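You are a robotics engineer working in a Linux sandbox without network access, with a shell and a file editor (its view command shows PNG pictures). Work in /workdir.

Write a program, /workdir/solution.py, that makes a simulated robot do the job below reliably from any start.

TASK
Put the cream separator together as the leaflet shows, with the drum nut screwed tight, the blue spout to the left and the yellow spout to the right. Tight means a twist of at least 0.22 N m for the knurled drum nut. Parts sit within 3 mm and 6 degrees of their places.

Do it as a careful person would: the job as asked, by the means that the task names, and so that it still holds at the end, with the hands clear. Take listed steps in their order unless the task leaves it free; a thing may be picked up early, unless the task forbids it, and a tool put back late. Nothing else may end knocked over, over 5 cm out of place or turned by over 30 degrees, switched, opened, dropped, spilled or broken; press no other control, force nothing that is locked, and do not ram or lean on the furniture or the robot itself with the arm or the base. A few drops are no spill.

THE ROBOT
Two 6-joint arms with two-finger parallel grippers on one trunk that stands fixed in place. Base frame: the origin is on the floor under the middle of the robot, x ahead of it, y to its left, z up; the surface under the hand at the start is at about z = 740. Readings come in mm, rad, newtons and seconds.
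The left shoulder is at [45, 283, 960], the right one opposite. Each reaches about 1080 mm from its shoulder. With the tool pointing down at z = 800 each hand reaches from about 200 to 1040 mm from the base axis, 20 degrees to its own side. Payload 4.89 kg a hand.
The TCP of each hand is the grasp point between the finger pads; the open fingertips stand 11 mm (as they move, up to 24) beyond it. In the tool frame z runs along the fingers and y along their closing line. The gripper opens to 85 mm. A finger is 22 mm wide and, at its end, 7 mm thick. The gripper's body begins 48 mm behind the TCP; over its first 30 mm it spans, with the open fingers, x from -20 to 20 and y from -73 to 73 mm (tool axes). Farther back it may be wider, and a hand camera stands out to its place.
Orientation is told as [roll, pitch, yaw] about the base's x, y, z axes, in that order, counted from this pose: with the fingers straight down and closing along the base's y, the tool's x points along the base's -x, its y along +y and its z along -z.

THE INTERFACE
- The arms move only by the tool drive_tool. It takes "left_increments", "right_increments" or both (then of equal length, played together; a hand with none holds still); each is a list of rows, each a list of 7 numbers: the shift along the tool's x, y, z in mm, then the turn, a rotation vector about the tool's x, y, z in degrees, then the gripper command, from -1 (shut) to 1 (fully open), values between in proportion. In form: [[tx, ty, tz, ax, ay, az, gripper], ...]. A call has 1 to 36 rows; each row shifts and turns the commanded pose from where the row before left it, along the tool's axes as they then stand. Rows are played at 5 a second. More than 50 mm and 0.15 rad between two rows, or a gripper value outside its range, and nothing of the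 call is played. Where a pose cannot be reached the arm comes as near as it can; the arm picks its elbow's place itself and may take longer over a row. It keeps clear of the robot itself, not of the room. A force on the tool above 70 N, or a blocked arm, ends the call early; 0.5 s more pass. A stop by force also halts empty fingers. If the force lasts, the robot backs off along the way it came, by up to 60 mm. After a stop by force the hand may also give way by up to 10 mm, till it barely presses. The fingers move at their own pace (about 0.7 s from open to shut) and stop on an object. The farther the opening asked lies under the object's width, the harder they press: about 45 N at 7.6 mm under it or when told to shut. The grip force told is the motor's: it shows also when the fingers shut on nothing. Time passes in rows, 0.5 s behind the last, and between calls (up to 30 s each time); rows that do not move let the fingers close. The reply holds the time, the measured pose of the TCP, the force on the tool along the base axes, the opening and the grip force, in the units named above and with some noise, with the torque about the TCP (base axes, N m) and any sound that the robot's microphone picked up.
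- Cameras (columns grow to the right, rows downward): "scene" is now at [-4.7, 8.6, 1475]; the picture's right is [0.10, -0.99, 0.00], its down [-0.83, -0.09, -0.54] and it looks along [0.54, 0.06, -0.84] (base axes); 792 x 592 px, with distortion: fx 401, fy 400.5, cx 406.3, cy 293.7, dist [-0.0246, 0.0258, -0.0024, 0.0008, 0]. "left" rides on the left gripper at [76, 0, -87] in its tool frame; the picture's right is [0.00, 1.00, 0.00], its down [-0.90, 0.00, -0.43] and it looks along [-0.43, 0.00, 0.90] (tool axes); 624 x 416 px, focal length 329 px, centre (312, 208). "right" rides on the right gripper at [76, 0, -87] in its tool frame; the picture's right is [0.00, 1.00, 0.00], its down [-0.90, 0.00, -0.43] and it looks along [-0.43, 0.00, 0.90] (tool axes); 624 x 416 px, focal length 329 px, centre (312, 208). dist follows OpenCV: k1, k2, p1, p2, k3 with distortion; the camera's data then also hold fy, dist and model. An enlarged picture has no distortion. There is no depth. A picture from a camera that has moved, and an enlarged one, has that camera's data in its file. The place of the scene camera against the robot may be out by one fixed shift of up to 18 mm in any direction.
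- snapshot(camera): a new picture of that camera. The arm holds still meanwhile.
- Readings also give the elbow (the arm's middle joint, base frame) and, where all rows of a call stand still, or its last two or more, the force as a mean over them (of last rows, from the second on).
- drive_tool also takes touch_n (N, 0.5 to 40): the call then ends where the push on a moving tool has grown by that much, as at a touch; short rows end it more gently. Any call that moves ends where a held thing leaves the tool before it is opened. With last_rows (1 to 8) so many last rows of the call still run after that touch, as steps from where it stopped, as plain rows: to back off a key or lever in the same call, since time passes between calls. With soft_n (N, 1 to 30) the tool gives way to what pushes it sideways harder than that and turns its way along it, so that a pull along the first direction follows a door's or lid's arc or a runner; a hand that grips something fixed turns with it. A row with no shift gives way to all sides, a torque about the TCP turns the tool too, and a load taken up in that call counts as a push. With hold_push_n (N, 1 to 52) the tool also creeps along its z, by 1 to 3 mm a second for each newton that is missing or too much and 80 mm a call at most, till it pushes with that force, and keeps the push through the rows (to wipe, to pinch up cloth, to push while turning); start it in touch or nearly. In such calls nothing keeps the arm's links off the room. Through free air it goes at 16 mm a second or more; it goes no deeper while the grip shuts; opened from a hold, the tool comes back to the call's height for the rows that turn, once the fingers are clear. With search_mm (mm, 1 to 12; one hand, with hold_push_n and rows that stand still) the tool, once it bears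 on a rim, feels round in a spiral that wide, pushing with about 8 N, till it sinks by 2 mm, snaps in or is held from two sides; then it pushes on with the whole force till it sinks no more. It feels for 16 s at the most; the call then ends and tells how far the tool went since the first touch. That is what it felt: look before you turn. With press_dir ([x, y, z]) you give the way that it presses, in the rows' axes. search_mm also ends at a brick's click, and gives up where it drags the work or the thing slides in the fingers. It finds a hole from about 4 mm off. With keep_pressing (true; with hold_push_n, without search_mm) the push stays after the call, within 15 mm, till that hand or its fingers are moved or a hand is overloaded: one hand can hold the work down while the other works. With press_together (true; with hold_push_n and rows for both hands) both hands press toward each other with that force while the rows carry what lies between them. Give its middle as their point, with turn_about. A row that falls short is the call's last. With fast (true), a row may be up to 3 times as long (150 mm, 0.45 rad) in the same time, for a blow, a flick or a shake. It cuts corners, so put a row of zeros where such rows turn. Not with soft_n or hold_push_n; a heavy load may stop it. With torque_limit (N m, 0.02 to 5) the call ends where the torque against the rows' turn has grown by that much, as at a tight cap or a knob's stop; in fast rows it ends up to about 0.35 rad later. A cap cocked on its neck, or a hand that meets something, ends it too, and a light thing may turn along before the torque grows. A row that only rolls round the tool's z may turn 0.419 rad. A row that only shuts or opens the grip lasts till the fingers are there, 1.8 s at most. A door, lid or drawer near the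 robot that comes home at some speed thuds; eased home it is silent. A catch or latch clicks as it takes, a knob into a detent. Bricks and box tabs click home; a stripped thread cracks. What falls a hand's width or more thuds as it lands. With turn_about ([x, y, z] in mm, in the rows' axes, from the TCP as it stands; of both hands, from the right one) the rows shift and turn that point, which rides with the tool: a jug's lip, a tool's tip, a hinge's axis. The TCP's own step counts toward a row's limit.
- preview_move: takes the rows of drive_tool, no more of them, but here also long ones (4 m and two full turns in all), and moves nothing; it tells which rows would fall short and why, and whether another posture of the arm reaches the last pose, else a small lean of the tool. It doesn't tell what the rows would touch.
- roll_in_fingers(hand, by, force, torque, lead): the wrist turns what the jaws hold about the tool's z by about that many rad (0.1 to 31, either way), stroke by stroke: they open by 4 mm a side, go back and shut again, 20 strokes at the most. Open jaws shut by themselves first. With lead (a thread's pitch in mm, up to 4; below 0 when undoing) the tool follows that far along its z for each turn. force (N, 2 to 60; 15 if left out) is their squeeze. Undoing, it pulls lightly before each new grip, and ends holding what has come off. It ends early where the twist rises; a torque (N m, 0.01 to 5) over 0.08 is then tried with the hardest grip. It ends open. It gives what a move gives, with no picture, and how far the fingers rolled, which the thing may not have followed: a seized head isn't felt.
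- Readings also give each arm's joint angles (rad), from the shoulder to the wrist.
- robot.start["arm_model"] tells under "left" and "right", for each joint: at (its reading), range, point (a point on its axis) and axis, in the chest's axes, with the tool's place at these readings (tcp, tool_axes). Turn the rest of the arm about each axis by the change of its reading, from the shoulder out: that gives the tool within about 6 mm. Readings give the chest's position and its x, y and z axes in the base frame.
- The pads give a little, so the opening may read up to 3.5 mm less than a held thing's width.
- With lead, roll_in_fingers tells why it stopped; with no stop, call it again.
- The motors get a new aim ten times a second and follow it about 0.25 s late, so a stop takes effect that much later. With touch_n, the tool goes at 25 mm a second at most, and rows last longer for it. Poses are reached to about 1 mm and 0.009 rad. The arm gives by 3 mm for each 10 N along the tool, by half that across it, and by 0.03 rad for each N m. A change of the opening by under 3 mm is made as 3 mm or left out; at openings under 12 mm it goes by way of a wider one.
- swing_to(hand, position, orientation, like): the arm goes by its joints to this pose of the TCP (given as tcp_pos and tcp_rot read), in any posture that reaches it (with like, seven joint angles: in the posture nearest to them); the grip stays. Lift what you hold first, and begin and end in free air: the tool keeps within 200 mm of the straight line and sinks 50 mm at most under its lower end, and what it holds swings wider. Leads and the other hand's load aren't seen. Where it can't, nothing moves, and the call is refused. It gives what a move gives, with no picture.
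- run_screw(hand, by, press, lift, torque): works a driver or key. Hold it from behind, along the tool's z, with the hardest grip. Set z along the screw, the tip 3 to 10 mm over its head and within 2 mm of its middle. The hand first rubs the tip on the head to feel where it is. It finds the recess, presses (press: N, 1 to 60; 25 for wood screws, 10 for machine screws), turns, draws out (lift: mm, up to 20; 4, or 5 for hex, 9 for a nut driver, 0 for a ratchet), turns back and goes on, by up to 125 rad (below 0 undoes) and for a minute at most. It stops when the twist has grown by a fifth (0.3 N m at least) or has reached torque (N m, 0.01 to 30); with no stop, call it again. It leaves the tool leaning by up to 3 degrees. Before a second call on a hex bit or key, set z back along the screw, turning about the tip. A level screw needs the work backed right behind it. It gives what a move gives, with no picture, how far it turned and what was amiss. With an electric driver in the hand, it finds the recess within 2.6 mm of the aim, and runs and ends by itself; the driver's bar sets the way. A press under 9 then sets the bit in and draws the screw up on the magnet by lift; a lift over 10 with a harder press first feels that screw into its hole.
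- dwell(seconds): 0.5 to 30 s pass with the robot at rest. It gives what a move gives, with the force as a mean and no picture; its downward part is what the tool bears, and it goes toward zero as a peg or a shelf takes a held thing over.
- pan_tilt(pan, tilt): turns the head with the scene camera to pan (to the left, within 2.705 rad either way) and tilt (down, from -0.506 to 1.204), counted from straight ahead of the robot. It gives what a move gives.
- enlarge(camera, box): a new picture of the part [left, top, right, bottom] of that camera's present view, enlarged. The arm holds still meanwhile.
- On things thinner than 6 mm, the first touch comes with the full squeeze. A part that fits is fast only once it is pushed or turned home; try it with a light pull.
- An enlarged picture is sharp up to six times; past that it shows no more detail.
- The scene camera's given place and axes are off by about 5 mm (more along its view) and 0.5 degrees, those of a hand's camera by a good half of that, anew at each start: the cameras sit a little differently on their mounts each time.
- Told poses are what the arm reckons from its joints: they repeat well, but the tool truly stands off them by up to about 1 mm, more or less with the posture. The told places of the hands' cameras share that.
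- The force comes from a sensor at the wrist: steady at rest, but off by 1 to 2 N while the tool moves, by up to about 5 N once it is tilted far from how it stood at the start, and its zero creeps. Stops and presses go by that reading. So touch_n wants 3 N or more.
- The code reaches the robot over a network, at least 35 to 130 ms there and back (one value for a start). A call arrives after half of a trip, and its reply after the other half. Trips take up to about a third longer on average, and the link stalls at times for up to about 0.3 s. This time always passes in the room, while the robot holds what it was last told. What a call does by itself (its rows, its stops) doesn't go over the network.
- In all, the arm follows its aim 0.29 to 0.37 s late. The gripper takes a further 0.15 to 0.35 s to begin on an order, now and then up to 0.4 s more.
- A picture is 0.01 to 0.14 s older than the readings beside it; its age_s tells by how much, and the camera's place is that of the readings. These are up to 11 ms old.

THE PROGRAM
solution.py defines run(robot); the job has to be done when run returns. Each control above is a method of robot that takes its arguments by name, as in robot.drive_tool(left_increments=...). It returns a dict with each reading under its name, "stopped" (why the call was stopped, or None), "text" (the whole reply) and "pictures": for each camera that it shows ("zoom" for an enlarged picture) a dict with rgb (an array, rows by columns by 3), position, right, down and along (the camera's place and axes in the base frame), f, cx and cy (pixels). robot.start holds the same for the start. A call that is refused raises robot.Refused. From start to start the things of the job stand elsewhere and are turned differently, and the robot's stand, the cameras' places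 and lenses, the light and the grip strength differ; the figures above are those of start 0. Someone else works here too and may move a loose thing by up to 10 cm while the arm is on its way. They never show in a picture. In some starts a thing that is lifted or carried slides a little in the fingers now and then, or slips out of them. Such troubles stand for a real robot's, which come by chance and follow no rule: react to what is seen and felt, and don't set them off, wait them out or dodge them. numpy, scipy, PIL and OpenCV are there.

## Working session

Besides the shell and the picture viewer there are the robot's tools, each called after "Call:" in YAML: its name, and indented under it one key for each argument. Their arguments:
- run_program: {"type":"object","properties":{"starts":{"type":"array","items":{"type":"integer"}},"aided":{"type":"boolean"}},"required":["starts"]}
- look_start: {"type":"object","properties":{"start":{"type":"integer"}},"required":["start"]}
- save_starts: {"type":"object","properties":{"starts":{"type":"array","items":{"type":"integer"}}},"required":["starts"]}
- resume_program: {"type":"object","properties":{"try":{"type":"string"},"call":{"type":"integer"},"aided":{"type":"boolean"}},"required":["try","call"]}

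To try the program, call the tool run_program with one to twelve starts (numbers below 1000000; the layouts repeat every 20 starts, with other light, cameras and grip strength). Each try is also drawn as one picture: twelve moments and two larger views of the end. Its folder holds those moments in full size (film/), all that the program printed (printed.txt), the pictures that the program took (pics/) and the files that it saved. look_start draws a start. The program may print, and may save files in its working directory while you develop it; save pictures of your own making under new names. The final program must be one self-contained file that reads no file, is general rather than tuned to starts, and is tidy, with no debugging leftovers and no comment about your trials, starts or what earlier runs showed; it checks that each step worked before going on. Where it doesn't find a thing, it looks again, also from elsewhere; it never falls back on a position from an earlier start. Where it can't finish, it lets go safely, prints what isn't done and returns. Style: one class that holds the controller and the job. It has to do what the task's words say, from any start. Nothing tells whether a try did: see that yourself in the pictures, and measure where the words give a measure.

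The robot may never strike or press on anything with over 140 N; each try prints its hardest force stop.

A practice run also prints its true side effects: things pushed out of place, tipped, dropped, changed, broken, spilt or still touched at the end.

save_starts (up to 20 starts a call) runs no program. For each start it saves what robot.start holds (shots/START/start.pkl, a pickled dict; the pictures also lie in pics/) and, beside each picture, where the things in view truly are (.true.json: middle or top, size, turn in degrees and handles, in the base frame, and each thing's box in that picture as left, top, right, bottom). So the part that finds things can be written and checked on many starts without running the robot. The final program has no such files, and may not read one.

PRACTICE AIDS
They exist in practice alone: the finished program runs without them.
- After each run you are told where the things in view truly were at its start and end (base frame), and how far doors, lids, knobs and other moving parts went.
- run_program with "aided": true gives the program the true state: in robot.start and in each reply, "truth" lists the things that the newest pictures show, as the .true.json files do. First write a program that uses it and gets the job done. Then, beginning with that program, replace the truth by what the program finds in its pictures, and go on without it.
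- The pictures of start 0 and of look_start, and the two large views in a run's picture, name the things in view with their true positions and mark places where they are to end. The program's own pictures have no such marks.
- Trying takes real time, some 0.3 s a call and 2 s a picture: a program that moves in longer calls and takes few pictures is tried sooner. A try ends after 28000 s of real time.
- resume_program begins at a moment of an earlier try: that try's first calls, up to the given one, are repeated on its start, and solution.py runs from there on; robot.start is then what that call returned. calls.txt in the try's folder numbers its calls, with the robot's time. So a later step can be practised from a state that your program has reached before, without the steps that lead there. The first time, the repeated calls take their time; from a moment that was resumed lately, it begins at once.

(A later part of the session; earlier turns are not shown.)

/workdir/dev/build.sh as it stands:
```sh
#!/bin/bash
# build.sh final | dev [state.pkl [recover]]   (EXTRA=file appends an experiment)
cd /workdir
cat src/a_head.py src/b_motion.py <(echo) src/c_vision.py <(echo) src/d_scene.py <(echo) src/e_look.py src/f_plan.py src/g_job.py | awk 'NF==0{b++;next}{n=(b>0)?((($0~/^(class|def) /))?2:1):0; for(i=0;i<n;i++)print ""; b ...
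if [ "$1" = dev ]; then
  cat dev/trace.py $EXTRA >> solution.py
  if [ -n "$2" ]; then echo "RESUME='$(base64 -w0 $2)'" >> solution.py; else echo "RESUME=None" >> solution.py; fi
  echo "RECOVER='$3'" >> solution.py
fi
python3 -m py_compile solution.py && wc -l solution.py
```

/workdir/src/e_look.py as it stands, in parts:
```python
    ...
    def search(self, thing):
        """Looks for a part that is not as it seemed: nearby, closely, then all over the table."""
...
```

Call:
resume_program:
  try: "025_start0"
  call: 655
  aided: true

```text
start 0: the program ran to its end; ended at 2039 s after 251 calls; force stops 0; side effects: none; picture: runs/026_start0/film.png
truly, at the start (base frame, mm): separator motor middle [470.0, 100.0, 792.0], turned -90.0 degrees; drum base middle [295.0, -92.0, 799.0], turned -84.0 degrees; rubber seal middle [273.0, 176.0, 759.0], turned -95.0 degrees; cone disc middle [456.0, -133.0, 753.0], turned -81.0 degrees; cone disc middle [608.0, -107.0, 753.0], turned 73.0 degrees; cone disc middle [472.0, -225.0, 753.0], turned -77.0 degrees; cone disc middle [559.0, -359.0, 753.0], turned -50.0 degrees; cone disc middle [611.0, 94.0, 753.0], turned 35.0 degrees; cone disc middle [612.0, -256.0, 753.0], turned 150.0 degrees; parting disc middle [516.0, -473.0, 755.0], turned -49.0 degrees; drum hood middle [443.0, -322.0, 786.0], turned -89.0 degrees; skim milk spout middle [310.0, 429.0, 777.0], turned 93.0 degrees; cream spout middle [299.0, -271.0, 763.0], turned -87.0 degrees; float chamber middle [584.0, 266.0, 771.0], turned -5.0 degrees; float middle [427.0, 423.0, 752.0], turned -173.0 degrees; milk bowl middle [596.0, 506.0, 781.0], turned 113.0 degrees
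truly, at the end (base frame, mm): separator motor middle [470.0, 100.0, 792.0], turned -90.0 degrees; drum base middle [470.0, 100.0, 873.0], turned 91.0 degrees; rubber seal middle [470.0, 100.0, 825.0], turned -95.0 degrees; cone disc middle [470.0, 100.0, 848.0], turned -78.0 degrees; cone disc middle [470.0, 100.0, 856.0], turned 72.0 degrees; cone disc middle [470.0, 100.0, 880.0], turned -76.0 degrees; cone disc middle [470.0, 100.0, 872.0], turned -48.0 degrees; cone disc middle [470.0, 100.0, 840.0], turned 38.0 degrees; cone disc middle [470.0, 100.0, 864.0], turned 151.0 degrees; skim milk spout middle [469.0, 128.0, 875.0], turned 91.0 degrees; cream spout middle [471.0, 71.0, 907.0], turned -90.0 degrees; float chamber middle [471.0, 100.0, 941.0], turned -77.0 degrees; float middle [470.0, 100.0, 953.0], turned -118.0 degrees; milk bowl middle [470.0, 100.0, 1005.0], turned 109.0 degrees; milk stopper middle [471.0, 100.0, 1023.0], turned 6.0 degrees; knurled drum nut middle [470.0, 100.0, 927.0], turned -26.0 degrees
[1610s c732]   set_down  -> None  
[1663s c760]   set_down  -> None  
[1890s c826]   set_down  -> None  
[1947s c857]   set_down  -> None  
The separator is assembled.
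[2039s c906] end
```

```bash
cd /workdir; grep -v '  examine\|  grip' runs/026_start0/log.txt | cut -c1-200 | grep -v 'install\|inspect' | head -90
```

```text
[1454s c655] ===== recover 
[1479s c672]   locate  -> <parting disc [ 516.1 -473.4  739.5] h0.0 l0.0 m0.94> | true-est [-0.1  0.4  0.5] yaw-49.0 tilt0 v220_locate_parting-disc 
[1479s c672]   verify [<parting disc [ 517.9 -473.9  740. ] h0.0 l0.0 m0.68>] -> None  
[1482s c675]   locate  -> None  v221_locate_stopper 
[1482s c675]   verify [<stopper [ 502.9 -244.4  746. ] h0.0 l0.0 m0.72>] -> None  
[1498s c685]   recognise [stopper, <views>, [446.  522.  747.6]] -> <stopper [454.4 508.1 749.4] h-140.5 l88.8 m0.68>  v224_examine_stopper cpu20.1
[1498s c685]   take_stock  -> None hood(380,-381)0.85 nut(516,-49)0.76 cham(573,310)0.68 floa(440,248)1.00 disc(471,-224)1.33 blue(312,487)1.32 yell(300,-243)1.26 bowl(596,506)1.21 part(518,-474)0.68 
[1526s c689]   plan_seating [<disc [ 471.5 -224.3  740. ] h0.0 l0.0 m1.33>] -> <way yaw-0 lean0 hold t0 w30.5 usual out0> right 
[1530s c691]   locate  -> <disc [ 472.3 -224.6  739.9] h0.0 l0.0 m0.95> | true-est [-0.3 -0.4 -0.4] yaw-77.0 tilt0 v226_locate_disc 
[1534s c693]   feel free at [ 472.2 -224.2  784.4] vs goal [-0.1  0.4  0.4] F[-0.5, -0.4, 0.5] w48.5
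[1534s c694]   gauge m0.95 d_in_tool [0.2 0.3 0.5] [0. 0. 0.] | true-est [-0.1 -0.7  0.1] yaw-77.0 tilt0 v227_gauge_disc
[1542s c698]   gauge m0.86 d_in_tool [0.  0.2 0.8] [ 0.  0. -0.] | true-est [-0.1 -0.6  1. ] yaw-77.0 tilt0 v228_gauge_disc
[1548s c700]   feel touch at [471.  100.2 910.8] vs goal [0.6 0.  6. ] F[-0.4, -0.4, 1.3] w30.0
[1554s c705]   plan_seating [<parting disc [ 517.9 -473.9  740. ] h0.0 l0.0 m0.68>] -> <way yaw-0 lean0 hold t0 w30.5 usual out0> right 
[1560s c707]   locate  -> <parting disc [ 516.3 -473.5  739.9] h0.0 l0.0 m0.96> | true-est [-0.3  0.5  0.1] yaw-49.0 tilt0 v230_locate_parting-disc 
[1564s c709]   feel free at [ 517.  -473.9  786.6] vs goal [ 0.7 -0.4  0.5] F[-0.4, 0.1, 0.3] w48.0
[1564s c710]   gauge m0.94 d_in_tool [0.2 0.1 0.8] [ 0. -0.  0.] | true-est [-0.2  0.5  0.9] yaw-49.0 tilt0 v231_gauge_parting-disc
[1574s c714]   gauge m0.88 d_in_tool [0.  0.2 0.1] [-0.  0. -0.] | true-est [-0.3 -0.5  0.5] yaw-49.0 tilt0 v232_gauge_parting-disc
[1580s c716]   feel touch at [470.4 100.6 920.5] vs goal [-0.7  0.4  5.7] F[0.0, 0.2, 0.8] w30.5
[1584s c720]   plan_seating [<hood [ 379.9 -380.7  798.1] h175.1 l118.0 m0.85>] -> None right 
[1584s c721]   plan_shift [<hood [ 379.9 -380.7  798.1] h175.1 l118.0 m0.85>] -> <way yaw-7 lean43 hold t75 w77 [38.6  0.  13.4] out0> right 
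[1589s c723]   locate  -> <hood [ 379.7 -380.5  798.6] h175.0 l118.6 m0.89> | true-est [0.2 0.1 0.4] yaw166.0 tilt118 v234_locate_hood 
[1594s c725]   feel free at [ 417.  -385.5  783. ] vs goal [ 0.3 -0.8  1.3] F[0.0, 0.1, 0.2] w85.2
[1594s c726]   gauge m0.71 d_in_tool [-0.3  0.2  1. ] [ 0.  0. -0.] | true-est [ 0.6 -0.1  1.3] yaw166.0 tilt118 v235_gauge_hood
[1606s c730]   feel touch at [ 514.1 -255.   794.9] vs goal [0.4 0.1 6. ] F[0.3, 0.3, 0.3] w77.5
[1610s c732]   set_down  -> None  
[1610s c733]   plan_seating [<hood [ 500.9 -255.   740. ] h-0.9 l0.0>] -> <way yaw-0 lean0 hold t0 w34 usual out0> right 
[1613s c735]   locate  -> <hood [ 499.8 -255.9  740. ] h-0.9 l0.0 m1.01> | true-est [-0.8 -0.1 -0. ] yaw5.0 tilt0 v236_locate_hood 
[1617s c737]   feel free at [ 499.5 -255.4  846.2] vs goal [-0.3  0.5  0.3] F[-0.1, -0.4, 0.3] w52.5
[1617s c738]   gauge m1.07 d_in_tool [0.3 0.1 0.9] [ 0.  0. -0.] | true-est [-0.5 -0.2  0.9] yaw5.0 tilt0 v237_gauge_hood
[1626s c742]   gauge m1.20 d_in_tool [0.1 0.3 1. ] [-0.  0. -0.] | true-est [-0.3 -0.6  1. ] yaw6.0 tilt0 v238_gauge_hood
[1633s c744]   feel touch at [469.4 100.4 934.6] vs goal [-0.9  0.2  6.4] F[-0.5, 0.4, 1.0] w33.5
[1638s c748]   plan_seating [<nut [516.3 -48.7 758.5] h-152.5 l90.0 m0.76>] -> None right 
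[1638s c749]   plan_shift [<nut [516.3 -48.7 758.5] h-152.5 l90.0 m0.76>] -> <way yaw-60 lean15 hold t75 w37.4 [ 6.8  0.  19.8] out0> right 
[1643s c751]   locate  -> <nut [516.1 -48.7 760.1] h-92.3 l89.5 m0.80>  v240_locate_nut 
[1648s c753]   feel free at [522.  -58.5 777.4] vs goal [ 0.1  0.1 -0.1] F[-0.3, 0.1, 0.8] w54.0
[1648s c754]   gauge m0.73 d_in_tool [-0.5  0.6  2.5] [ 0. -0.  0.]  v241_gauge_nut
[1658s c758]   feel touch at [ 453.6 -243.9  768.8] vs goal [-0.1  0.2  6.8] F[-0.2, -0.9, 0.5] w36.8
[1663s c760]   set_down  -> None  
[1663s c761]   plan_seating [<nut [ 458.2 -251.7  740. ] h-60.1 l0.0>] -> <way yaw-0 lean0 hold t0 w37.4 usual out0> right 
[1667s c763]   locate  -> <nut [ 461.  -257.   739.8] h-60.1 l0.0 m0.96>  v242_locate_nut 
[1671s c765]   feel free at [ 461.9 -256.9  765.1] vs goal [0.9 0.1 0.3] F[-0.3, 0.0, 0.8] w53.5
[1671s c766]   gauge m0.90 d_in_tool [0.1 0.3 0.8] [ 0. -0.  0.]  v243_gauge_nut
[1679s c770]   gauge m0.79 d_in_tool [0.1 0.3 0.9] [-0. -0. -0.]  v244_gauge_nut
[1683s c772]   feel touch at [470.7 100.  951.3] vs goal [-0.7 -0.2 12.2] F[0.1, -0.5, 0.9] w36.8
[1726s c773]    roll 9.006 5 [470.7 100.4 948.8]
[1769s c774]    roll 9.006 5 [470.8 100.4 946. ]
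[1785s c775]    STOP the twist at the wrist rose to the torque asked for
[1785s c775]    roll 0.663 2 [470.9 100.3 945.8]
[1794s c781]   plan_seating [<blue spout [311.9 487.  740. ] h94.0 l0.0 m1.32>] -> <way yaw30 lean0 hold t0 w4 usual out0> left 
[1798s c783]   locate  -> <blue spout [311.9 487.1 740.3] h93.4 l0.0 m1.08> | true-est [-0.2 -0.  -0.3] yaw94.0 tilt0 v246_locate_blue-spout 
[1803s c785]   feel free at [343.4 433.4 803.8] vs goal [0.2 0.5 0.2] F[-0.8, 0.1, -0.3] w17.2
[1803s c786]   gauge m1.06 d_in_tool [-0.3 -0.   0.9] [ 0. -0.  0.] | true-est [-0.5 -0.1  0.6] yaw94.0 tilt0 v247_gauge_blue-spout
[1811s c790]   gauge m0.84 d_in_tool [-2.7 -0.5  1.3] [-0.  -2.3  0.7] | true-est [-0.3 -1.1 -2.7] yaw90.0 tilt2 v248_gauge_blue-spout
[1819s c792]   feel touch at [499.6  45.2 903.4] vs goal [0.9 0.2 7.5] F[-0.7, 0.2, -0.7] w3.2
[1829s c798]   plan_seating [<yellow spout [ 300.1 -242.7  740. ] h-87.1 l0.0 m1.26>] -> <way yaw-0 lean0 hold t0 w4 usual out0> right 
[1833s c800]   locate  -> <yellow spout [ 298.1 -241.6  740.3] h-86.8 l0.0 m1.11> | true-est [-0.7 -0.4 -0.3] yaw-87.0 tilt0 v250_locate_yellow-spout 
[1838s c802]   feel free at [ 298.3 -178.7  783.4] vs goal [ 0.2  0.4 -0.2] F[-0.5, 0.1, 0.8] w16.8
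[1838s c803]   gauge m1.02 d_in_tool [0.2 0.2 1.2] [-0. -0. -0.] | true-est [-0.5 -0.7  1. ] yaw-87.0 tilt0 v251_gauge_yellow-spout
[1846s c807]   gauge m1.04 d_in_tool [-0.5  1.2  1.9] [-0.3 -0.1 -0.3] | true-est [-0.2 -0.4  0.9] yaw-90.0 tilt1 v252_gauge_yellow-spout
[1852s c809]   feel touch at [473.9 162.  927.8] vs goal [-0.   0.4  6.2] F[-0.2, 0.0, 1.3] w3.5
[1858s c813]   plan_seating [<chamber [572.9 310.4 798.3] h109.8 l123.7 m0.68>] -> None right 
[1862s c815]   plan_shift [<chamber [572.9 310.4 798.3] h109.8 l123.7 m0.68>] -> <way yaw106 lean34 hold t-90 w57.5 [-50.    0.    8.6] out0> left 
[1868s c817]   locate  -> <chamber [572.8 310.5 798.2] h109.8 l123.6 m0.81> | true-est [ 0.3  0.4 -0. ] yaw36.0 tilt124 v254_locate_chamber 
[1873s c819]   feel free at [585.3 265.5 777.2] vs goal [ 0.1 -0.3 -0.5] F[0.1, -0.9, 0.8] w73.2
[1873s c820]   gauge m0.88 d_in_tool [0.2 0.  0.7] [-0. -0. -0.] | true-est [0.4 0.2 0.6] yaw36.0 tilt124 v255_gauge_chamber
[1886s c824]   feel touch at [581.9 266.8 806.6] vs goal [-0.2 -0.2  5.7] F[1.7, 2.1, -3.0] w56.8
[1890s c826]   set_down  -> None  
[1890s c827]   plan_seating [<chamber [585.7 270.6 740. ] h-137.5 l0.0>] -> <way yaw-0 lean0 hold t0 w57.5 usual out0> left 
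[1895s c829]   locate  -> <chamber [571.2 264.9 740.5] h-137.5 l0.0 m1.00> | true-est [-0.2  0.1 -0.5] yaw-80.0 tilt0 v256_locate_chamber 
[1895s c830]   plan_seating [<chamber [571.2 264.9 740.5] h-137.5 l0.0>] -> <way yaw-0 lean0 hold t0 w57.5 usual out0> left 
[1897s c832]   locate  -> <chamber [571.4 264.9 740.1] h-137.5 l0.0 m0.92> | true-est [-0.4  0.1 -0.1] yaw-80.0 tilt0 v257_locate_chamber 
[1901s c834]   feel free at [571.5 265.2 801.5] vs goal [ 0.1  0.3 -0.2] F[-0.5, -0.2, -0.5] w73.5
[1901s c835]   gauge m0.88 d_in_tool [0.3 0.1 0.5] [ 0.  0. -0.] | true-est [-0.1  0.   0.4] yaw-80.0 tilt0 v258_gauge_chamber
[1909s c839]   gauge m0.86 d_in_tool [-0.3  0.  -1.2] [ 0.  -1.2  0. ] | true-est [ 0.6 -0.3 -1.5] yaw-77.0 tilt0 v259_gauge_chamber
[1913s c841]   feel touch at [472.1  99.7 972. ] vs goal [ 1.1 -0.2  8.9] F[-0.5, 0.5, -1.0] w56.8
[1918s c845]   plan_seating [<float [439.6 247.7 761.9] h-165.9 l90.0 m1.00>] -> None left 
[1918s c846]   plan_shift [<float [439.6 247.7 761.9] h-165.9 l90.0 m1.00>] -> <way yaw-76 lean30 hold t-60 w44 [-6.1  0.  20.6] out0> left 
[1924s c848]   locate  -> <float [440.  246.9 761.3] h-167.5 l89.8 m0.93> | true-est [-1.   0.5  0.6] yaw-165.0 tilt90 v261_locate_float 
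[1928s c850]   feel free at [436.  262.1 776.3] vs goal [-0.1  0.2  0.1] F[-0.7, 0.2, -1.4] w60.0
[1928s c851]   gauge m0.90 d_in_tool [-0.6 -0.4  0.5] [-0.  0.  0.] | true-est [-0.8  1.3  0.7] yaw-165.0 tilt90 v262_gauge_float
[1942s c855]   feel touch at [474.  264.6 763.5] vs goal [ 0.6 -0.4  5.3] F[1.1, 1.8, -1.8] w43.2
[1947s c857]   set_down  -> None  
[1947s c858]   plan_seating [<float [463.7 264.7 740. ] h-173.5 l0.0>] -> <way yaw-30 lean12 hold t12 w12.8 usual out0> left 
[1952s c860]   locate  -> <float [463.4 265.4 740.3] h-173.5 l0.0 m0.78> | true-est [-0.4 -0.4 -0.3] yaw-126.0 tilt0 v263_locate_float 
[1956s c862]   feel free at [459.3 268.  782.6] vs goal [0.3 0.  0.1] F[-0.9, -0.6, -0.3] w28.0
[1956s c863]   gauge m0.90 d_in_tool [-0.  -0.   0.5] [-0.  0.  0.] | true-est [-0.5 -0.4  0.2] yaw-126.0 tilt0 v264_gauge_float
[1963s c867]   gauge m0.92 d_in_tool [-0.   0.1  0.6] [ 0. -0.  0.] | true-est [0.3 0.4 0.7] yaw-118.0 tilt0 v265_gauge_float
[1968s c869]   feel touch at [466.2 101.5 983.3] vs goal [-0.1 -0.1  6.4] F[-0.1, -0.6, 1.0] w12.8
[1973s c874]   plan_seating [<bowl [595.9 506.1 740. ] h0.0 l0.0 m1.21>] -> <way yaw-0 lean0 hold t0 w21 usual out0> left 
```

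```bash
cd /workdir && dev/build.sh dev; cat > dev/sum.py <<'E'
"""short digest of dev logs: sum.py 027"""
import sys,glob,re
for d in sorted(glob.glob(f'/workdir/runs/{sys.argv[1]}_*')):
    print('##',d[14:]); L=open(d+'/log.txt').read().split('\n')
    for l in L:
        m=re.search(r'gauge m([\d.]+)',l); lo=re.search(r'locate .* m([\d.]+)>',l)
        odd=('RAISED' in l or 'NOTSEATED' in l or 'heard' in l or 'preview' in l or 'recover' in l or 'plan_shift' in l or 'recognise' in l or '  search' in l
             or 'STOP' in l and 'torque asked' not in l or '-> None' in l and ('locate' in l or 'plan_' in l) or m and float(m[1])<.7 or lo and float(lo[1])<.65)
        if odd: print(l[:int(sys.argv[2]) if len(sys.argv)>2 else 190])
E
```

```text
1766 solution.py
```

Call:
run_program:
  starts: [3,4,6,8,9,10]
  aided: true

```text
start 3: the program ran to its end; ended at 822 s after 384 calls; force stops 0; side effects: none; picture: runs/027_start3/film.png
truly, at the start (base frame, mm): separator motor middle [504.0, 102.0, 792.0], turned -179.0 degrees; drum base middle [338.0, -59.0, 799.0], turned 39.0 degrees; rubber seal middle [295.0, 183.0, 759.0], turned -93.0 degrees; cone disc middle [456.0, -74.0, 753.0], turned -110.0 degrees; cone disc middle [461.0, -169.0, 753.0], turned 90.0 degrees; cone disc middle [450.0, -274.0, 753.0], turned -152.0 degrees; cone disc middle [589.0, -28.0, 753.0], turned -90.0 degrees; cone disc middle [545.0, -108.0, 753.0], turned -78.0 degrees; cone disc middle [583.0, -224.0, 753.0], turned -79.0 degrees; parting disc middle [561.0, -416.0, 755.0], turned 109.0 degrees; drum hood middle [392.0, -455.0, 786.0], turned -75.0 degrees; skim milk spout middle [309.0, 440.0, 777.0], turned 96.0 degrees; cream spout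 middle [321.0, -270.0, 763.0], turned -89.0 degrees; float chamber middle [578.0, 286.0, 771.0], turned -82.0 degrees; float middle [450.0, 282.0, 752.0], turned -1.0 degrees; milk bowl middle [514.0, 525.0, 781.0], turned -161.0 degrees
truly, at the end (base frame, mm): separator motor middle [506.0, 102.0, 792.0], turned -91.0 degrees; drum base middle [506.0, 103.0, 873.0], turned 90.0 degrees; rubber seal middle [506.0, 102.0, 825.0], turned -63.0 degrees; cone disc middle [506.0, 102.0, 848.0], turned -106.0 degrees; cone disc middle [506.0, 102.0, 864.0], turned 90.0 degrees; cone disc middle [506.0, 102.0, 840.0], turned -90.0 degrees; cone disc middle [506.0, 102.0, 856.0], turned -76.0 degrees; cone disc middle [506.0, 102.0, 872.0], turned -38.0 degrees; skim milk spout middle [507.0, 131.0, 875.0], turned 88.0 degrees; cream spout middle [506.0, 73.0, 907.0], turned -90.0 degrees; float chamber middle [506.0, 102.0, 941.0], turned -82.0 degrees; float middle [506.0, 101.0, 953.0], turned -1.0 degrees; milk bowl middle [506.0, 102.0, 1005.0], turned -161.0 degrees; milk stopper middle [505.0, 101.0, 1023.0], turned -93.0 degrees; knurled drum nut middle [506.0, 103.0, 927.0], turned -40.0 degrees; drying board middle [297.0, 215.0, 751.0], turned -93.0 degrees
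[122s c69]   search [<base [337.7 -59.9 740.2] h39.4 l0.0 m1.17>] -> None  
[324s c176]    STOP stopped in row 5 (right hand): the held thing left the tool; the commanded pose is now the measured 
Trouble: stopped in row 5 (right hand): the held thing left the tool; the commanded pose is now the measured one.
The separator is assembled.
[822s c384] end

start 4: the program ran to its end; ended at 719 s after 363 calls; force stops 0; side effects: none; picture: runs/027_start4/film.png
truly, at the start (base frame, mm): separator motor middle [565.0, 153.0, 792.0], turned -91.0 degrees; drum base middle [390.0, -16.0, 799.0], turned -93.0 degrees; rubber seal middle [388.0, 208.0, 759.0], turned -84.0 degrees; cone disc middle [704.0, 70.0, 753.0], turned 121.0 degrees; cone disc middle [532.0, -10.0, 753.0], turned 118.0 degrees; cone disc middle [562.0, -117.0, 753.0], turned -179.0 degrees; cone disc middle [744.0, 182.0, 753.0], turned 67.0 degrees; cone disc middle [643.0, -42.0, 753.0], turned 4.0 degrees; cone disc middle [675.0, -152.0, 753.0], turned -14.0 degrees; parting disc middle [658.0, -314.0, 755.0], turned -88.0 degrees; drum hood middle [556.0, -310.0, 786.0], turned -162.0 degrees; skim milk spout middle [407.0, 511.0, 777.0], turned 89.0 degrees; cream spout middle [393.0, -201.0, 763.0], turned -92.0 degrees; float chamber middle [603.0, 369.0, 771.0], turned -89.0 degrees; float middle [493.0, 286.0, 752.0], turned -106.0 degrees; milk bowl middle [642.0, 593.0, 781.0], turned -9.0 degrees
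truly, at the end (base frame, mm): separator motor middle [565.0, 153.0, 792.0], turned -91.0 degrees; drum base middle [565.0, 152.0, 873.0], turned -90.0 degrees; rubber seal middle [565.0, 152.0, 825.0], turned -82.0 degrees; cone disc middle [565.0, 152.0, 840.0], turned 122.0 degrees; cone disc middle [565.0, 152.0, 848.0], turned 119.0 degrees; cone disc middle [565.0, 152.0, 872.0], turned -167.0 degrees; cone disc middle [565.0, 152.0, 856.0], turned 69.0 degrees; cone disc middle [565.0, 152.0, 864.0], turned 9.0 degrees; cone disc middle [565.0, 152.0, 880.0], turned -13.0 degrees; skim milk spout middle [566.0, 181.0, 875.0], turned 89.0 degrees; cream spout middle [565.0, 124.0, 907.0], turned -90.0 degrees; float chamber middle [564.0, 153.0, 941.0], turned -89.0 degrees; float middle [564.0, 153.0, 953.0], turned -122.0 degrees; milk bowl middle [564.0, 152.0, 1005.0], turned -9.0 degrees; milk stopper middle [564.0, 153.0, 1023.0], turned -83.0 degrees; knurled drum nut middle [565.0, 152.0, 927.0], turned 22.0 degrees
[90s c55]   search [<base [389.8 -16.  741. ] h86.9 l0.0 m1.15>] -> None  
[271s c162]    STOP stopped in row 7 (right hand): the held thing left the tool; the commanded pose is now the measured 
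Trouble: stopped in row 7 (right hand): the held thing left the tool; the commanded pose is now the measured one.
The separator is assembled.
[719s c363] end

start 6: the program ran to its end; ended at 703 s after 339 calls; force stops 0; side effects: none; picture: runs/027_start6/film.png
truly, at the start (base frame, mm): separator motor middle [470.0, 100.0, 792.0], turned -90.0 degrees; drum base middle [355.0, -53.0, 799.0], turned 0.0 degrees; rubber seal middle [278.0, 161.0, 759.0], turned -97.0 degrees; cone disc middle [628.0, 96.0, 753.0], turned 61.0 degrees; cone disc middle [423.0, -159.0, 753.0], turned -145.0 degrees; cone disc middle [538.0, -267.0, 753.0], turned 101.0 degrees; cone disc middle [619.0, -18.0, 753.0], turned 103.0 degrees; cone disc middle [615.0, -115.0, 753.0], turned 109.0 degrees; cone disc middle [494.0, -63.0, 753.0], turned 92.0 degrees; parting disc middle [547.0, -388.0, 755.0], turned 43.0 degrees; drum hood middle [389.0, -464.0, 786.0], turned -17.0 degrees; skim milk spout middle [301.0, 458.0, 777.0], turned 89.0 degrees; cream spout middle [298.0, -222.0, 763.0], turned -90.0 degrees; float chamber middle [545.0, 300.0, 771.0], turned -66.0 degrees; float middle [402.0, 278.0, 752.0], turned -111.0 degrees; milk bowl middle [532.0, 533.0, 781.0], turned -139.0 degrees
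truly, at the end (base frame, mm): separator motor middle [470.0, 100.0, 792.0], turned -90.0 degrees; drum base middle [470.0, 100.0, 873.0], turned 91.0 degrees; rubber seal middle [470.0, 100.0, 825.0], turned -81.0 degrees; cone disc middle [470.0, 100.0, 840.0], turned 61.0 degrees; cone disc middle [470.0, 100.0, 872.0], turned -144.0 degrees; cone disc middle [470.0, 100.0, 864.0], turned 110.0 degrees; cone disc middle [470.0, 100.0, 848.0], turned 96.0 degrees; skim milk spout middle [471.0, 129.0, 875.0], turned 90.0 degrees; cream spout middle [471.0, 71.0, 907.0], turned -90.0 degrees; float chamber middle [470.0, 99.0, 941.0], turned -66.0 degrees; float middle [470.0, 99.0, 953.0], turned -111.0 degrees; milk bowl middle [471.0, 99.0, 1005.0], turned -143.0 degrees; milk stopper middle [470.0, 99.0, 1023.0], turned -97.0 degrees; knurled drum nut middle [470.0, 100.0, 927.0], turned 117.0 degrees; drying board middle [282.0, 193.0, 751.0], turned -97.0 degrees
[187s c108]   search [<disc [494.1 -63.9 740. ] h0.0 l0.0 m1.29>] -> None  
The separator is assembled.
[703s c339] end

start 8: the program ran to its end; ended at 850 s after 377 calls; force stops 0; side effects: none; picture: runs/027_start8/film.png
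truly, at the start (base frame, mm): separator motor middle [509.0, -9.0, 792.0], turned 88.0 degrees; drum base middle [341.0, -187.0, 799.0], turned 88.0 degrees; rubber seal middle [341.0, 99.0, 759.0], turned -87.0 degrees; cone disc middle [499.0, -161.0, 753.0], turned -68.0 degrees; cone disc middle [694.0, -69.0, 753.0], turned -121.0 degrees; cone disc middle [618.0, -540.0, 753.0], turned 111.0 degrees; cone disc middle [607.0, -136.0, 753.0], turned -86.0 degrees; cone disc middle [511.0, -430.0, 753.0], turned 173.0 degrees; cone disc middle [619.0, -347.0, 753.0], turned -113.0 degrees; parting disc middle [625.0, -225.0, 755.0], turned -66.0 degrees; drum hood middle [471.0, -282.0, 786.0], turned -151.0 degrees; skim milk spout middle [426.0, 377.0, 777.0], turned -67.0 degrees; cream spout middle [377.0, -457.0, 763.0], turned -104.0 degrees; float chamber middle [522.0, 162.0, 771.0], turned -97.0 degrees; float middle [643.0, 214.0, 752.0], turned 0.0 degrees; milk bowl middle [687.0, 368.0, 781.0], turned 90.0 degrees
truly, at the end (base frame, mm): separator motor middle [509.0, -7.0, 792.0], turned -89.0 degrees; drum base middle [509.0, -7.0, 873.0], turned 90.0 degrees; rubber seal middle [509.0, -6.0, 825.0], turned -70.0 degrees; drum hood middle [509.0, -7.0, 874.0], turned -152.0 degrees; skim milk spout middle [509.0, 22.0, 875.0], turned 91.0 degrees; cream spout middle [510.0, -37.0, 907.0], turned -89.0 degrees; float chamber middle [510.0, -8.0, 941.0], turned -97.0 degrees; float middle [510.0, -8.0, 953.0], turned -16.0 degrees; milk bowl middle [509.0, -8.0, 1005.0], turned 90.0 degrees; milk stopper middle [509.0, -8.0, 1023.0], turned -87.0 degrees; knurled drum nut middle [509.0, -7.0, 927.0], turned 149.0 degrees; drying board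 middle [339.0, 130.0, 751.0], turned -87.0 degrees
[440s c240]    STOP stopped in row 9 (right hand): the held thing left the tool; the commanded pose is now the measured 
Trouble: stopped in row 9 (right hand): the held thing left the tool; the commanded pose is now the measured one.
The separator is assembled.
[850s c377] end

start 9: the program ran to its end; ended at 858 s after 406 calls; force stops 0; side effects: none; picture: runs/027_start9/film.png
truly, at the start (base frame, mm): separator motor middle [459.0, 159.0, 792.0], turned -92.0 degrees; drum base middle [293.0, -54.0, 799.0], turned -87.0 degrees; rubber seal middle [296.0, 220.0, 759.0], turned -86.0 degrees; cone disc middle [438.0, 17.0, 753.0], turned -112.0 degrees; cone disc middle [464.0, -94.0, 753.0], turned -99.0 degrees; cone disc middle [471.0, -196.0, 753.0], turned -86.0 degrees; cone disc middle [545.0, 0.0, 753.0], turned -77.0 degrees; cone disc middle [619.0, -97.0, 753.0], turned -91.0 degrees; cone disc middle [577.0, -248.0, 753.0], turned -100.0 degrees; parting disc middle [611.0, -369.0, 755.0], turned 87.0 degrees; drum hood middle [460.0, -372.0, 786.0], turned 139.0 degrees; skim milk spout middle [354.0, 482.0, 777.0], turned 115.0 degrees; cream spout middle [311.0, -236.0, 763.0], turned -91.0 degrees; float chamber middle [549.0, 338.0, 771.0], turned 101.0 degrees; float middle [608.0, 137.0, 752.0], turned -22.0 degrees; milk bowl middle [604.0, 539.0, 781.0], turned 87.0 degrees
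truly, at the end (base frame, mm): separator motor middle [459.0, 159.0, 792.0], turned -92.0 degrees; drum base middle [459.0, 158.0, 873.0], turned -91.0 degrees; rubber seal middle [458.0, 159.0, 825.0], turned -74.0 degrees; drum hood middle [458.0, 158.0, 874.0], turned 137.0 degrees; skim milk spout middle [458.0, 189.0, 875.0], turned 90.0 degrees; cream spout middle [458.0, 130.0, 907.0], turned -91.0 degrees; float chamber middle [459.0, 159.0, 941.0], turned 101.0 degrees; float middle [459.0, 159.0, 953.0], turned -22.0 degrees; milk bowl middle [459.0, 159.0, 1005.0], turned 86.0 degrees; milk stopper middle [459.0, 159.0, 1023.0], turned -86.0 degrees; knurled drum nut middle [459.0, 158.0, 927.0], turned 178.0 degrees; drying board middle [294.0, 252.0, 751.0], turned -86.0 degrees
[281s c152]    STOP stopped in row 11 (right hand): the held thing left the tool; the commanded pose is now the measured
Trouble: stopped in row 11 (right hand): the held thing left the tool; the commanded pose is now the measured one.
[423s c227]    STOP stopped in row 6 (right hand): the held thing left the tool; the commanded pose is now the measured 
Trouble: stopped in row 6 (right hand): the held thing left the tool; the commanded pose is now the measured one.
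[644s c289]    STOP stopped in row 5 (left hand): the held thing left the tool; the commanded pose is now the measured o
Trouble: stopped in row 5 (left hand): the held thing left the tool; the commanded pose is now the measured one.
The separator is assembled.
[858s c406] end

start 10: the program ran to its end; ended at 744 s after 353 calls; force stops 0; side effects: none; picture: runs/027_start10/film.png
truly, at the start (base frame, mm): separator motor middle [565.0, 43.0, 792.0], turned -175.0 degrees; drum base middle [454.0, -136.0, 799.0], turned -172.0 degrees; rubber seal middle [386.0, 139.0, 759.0], turned -83.0 degrees; cone disc middle [576.0, -102.0, 753.0], turned -97.0 degrees; cone disc middle [586.0, -199.0, 753.0], turned 167.0 degrees; cone disc middle [572.0, -290.0, 753.0], turned -62.0 degrees; cone disc middle [707.0, 42.0, 753.0], turned 133.0 degrees; cone disc middle [724.0, -56.0, 753.0], turned 161.0 degrees; cone disc middle [718.0, -170.0, 753.0], turned -174.0 degrees; parting disc middle [599.0, -493.0, 755.0], turned -82.0 degrees; drum hood middle [678.0, -392.0, 786.0], turned -8.0 degrees; skim milk spout middle [458.0, 426.0, 777.0], turned 86.0 degrees; cream spout middle [403.0, -317.0, 763.0], turned -96.0 degrees; float chamber middle [727.0, 233.0, 771.0], turned -127.0 degrees; float middle [543.0, 203.0, 752.0], turned -87.0 degrees; milk bowl middle [691.0, 479.0, 781.0], turned 131.0 degrees
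truly, at the end (base frame, mm): separator motor middle [565.0, 43.0, 792.0], turned -91.0 degrees; drum base middle [565.0, 43.0, 873.0], turned -90.0 degrees; rubber seal middle [565.0, 43.0, 825.0], turned -82.0 degrees; cone disc middle [565.0, 43.0, 848.0], turned -99.0 degrees; cone disc middle [565.0, 43.0, 864.0], turned 167.0 degrees; cone disc middle [565.0, 43.0, 840.0], turned 136.0 degrees; cone disc middle [565.0, 43.0, 856.0], turned 163.0 degrees; skim milk spout middle [565.0, 72.0, 875.0], turned 90.0 degrees; cream spout middle [564.0, 13.0, 907.0], turned -90.0 degrees; float chamber middle [564.0, 43.0, 941.0], turned -126.0 degrees; float middle [565.0, 42.0, 953.0], turned -117.0 degrees; milk bowl middle [565.0, 43.0, 1005.0], turned 131.0 degrees; milk stopper middle [564.0, 43.0, 1023.0], turned -82.0 degrees; knurled drum nut middle [565.0, 43.0, 927.0], turned -82.0 degrees; drying board middle [382.0, 171.0, 751.0], turned -83.0 degrees
[334s c186]   search [<disc [ 572.4 -290.9  740.1] h0.0 l0.0 m1.33>] -> None  
The separator is assembled.
[744s c353] end
```

```bash
cd /workdir; python3 dev/sum.py 027
```

```text
## 027_start10
[329s c182]   gauge m0.00 d_in_tool [ 2.1 -0.7  0.1] [ 0.  0. -0.] | true-est [-50.2 -14.4  -0.6] yaw-65.0 tilt0 v053_gauge_disc
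[334s c186]   search [<disc [ 572.4 -290.9  740.1] h0.0 l0.0 m1.33>] -> None  
## 027_start3
[118s c65]   gauge m0.26 d_in_tool [0.1 0.1 0.2] [-0.  0. -0.] | true-est [-38.6  74.8  -0.6] yaw41.0 tilt0 v024_gauge_base
[122s c69]   search [<base [337.7 -59.9 740.2] h39.4 l0.0 m1.17>] -> None  
[324s c176]    STOP stopped in row 5 (right hand): the held thing left the tool; the commanded pose is now the measured one
[324s c176] install RAISED RuntimeError('stopped in row 5 (right hand): the held thing left the tool; the commanded pose is now the measured one')
[324s c176] ===== recover disc
## 027_start4
[85s c51]   gauge m0.24 d_in_tool [ 0.3  0.2 -0.2] [  0.   -0.  -19.1] | true-est [ 57.5 -17.2  -1.7] yaw-92.0 tilt0 v020_gauge_base
[90s c55]   search [<base [389.8 -16.  741. ] h86.9 l0.0 m1.15>] -> None  
[271s c162]    STOP stopped in row 7 (right hand): the held thing left the tool; the commanded pose is now the measured one
[271s c162] install RAISED RuntimeError('stopped in row 7 (right hand): the held thing left the tool; the commanded pose is now the measured one')
[271s c162] ===== recover disc
## 027_start6
[182s c104]   gauge m0.08 d_in_tool [ 0.3 -1.1  0.1] [-0.  0. -0.] | true-est [-54.8  -8.1  -0.5] yaw94.0 tilt0 v033_gauge_disc
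[187s c108]   search [<disc [494.1 -63.9 740. ] h0.0 l0.0 m1.29>] -> None  
## 027_start8
[440s c240]    STOP stopped in row 9 (right hand): the held thing left the tool; the commanded pose is now the measured one
[440s c240] install RAISED RuntimeError('stopped in row 9 (right hand): the held thing left the tool; the commanded pose is now the measured one')
[440s c240] ===== recover nut
## 027_start9
[281s c152]    STOP stopped in row 11 (right hand): the held thing left the tool; the commanded pose is now the measured one
[281s c152] install RAISED RuntimeError('stopped in row 11 (right hand): the held thing left the tool; the commanded pose is now the measured one')
[281s c152] ===== recover disc
[423s c227]    STOP stopped in row 6 (right hand): the held thing left the tool; the commanded pose is now the measured one
[423s c227] install RAISED RuntimeError('stopped in row 6 (right hand): the held thing left the tool; the commanded pose is now the measured one')
[423s c227] ===== recover hood
[644s c289]    STOP stopped in row 5 (left hand): the held thing left the tool; the commanded pose is now the measured one
[644s c289] take RAISED RuntimeError('stopped in row 5 (left hand): the held thing left the tool; the commanded pose is now the measured one')
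[644s c289] ===== recover blue spout
[776s c363]   gauge m0.66 d_in_tool [-0.1  0.   0.5] [ 0. -0. -0.] | true-est [-0.2 -0.7  0.3] yaw-22.0 tilt0 v109_gauge_float
```

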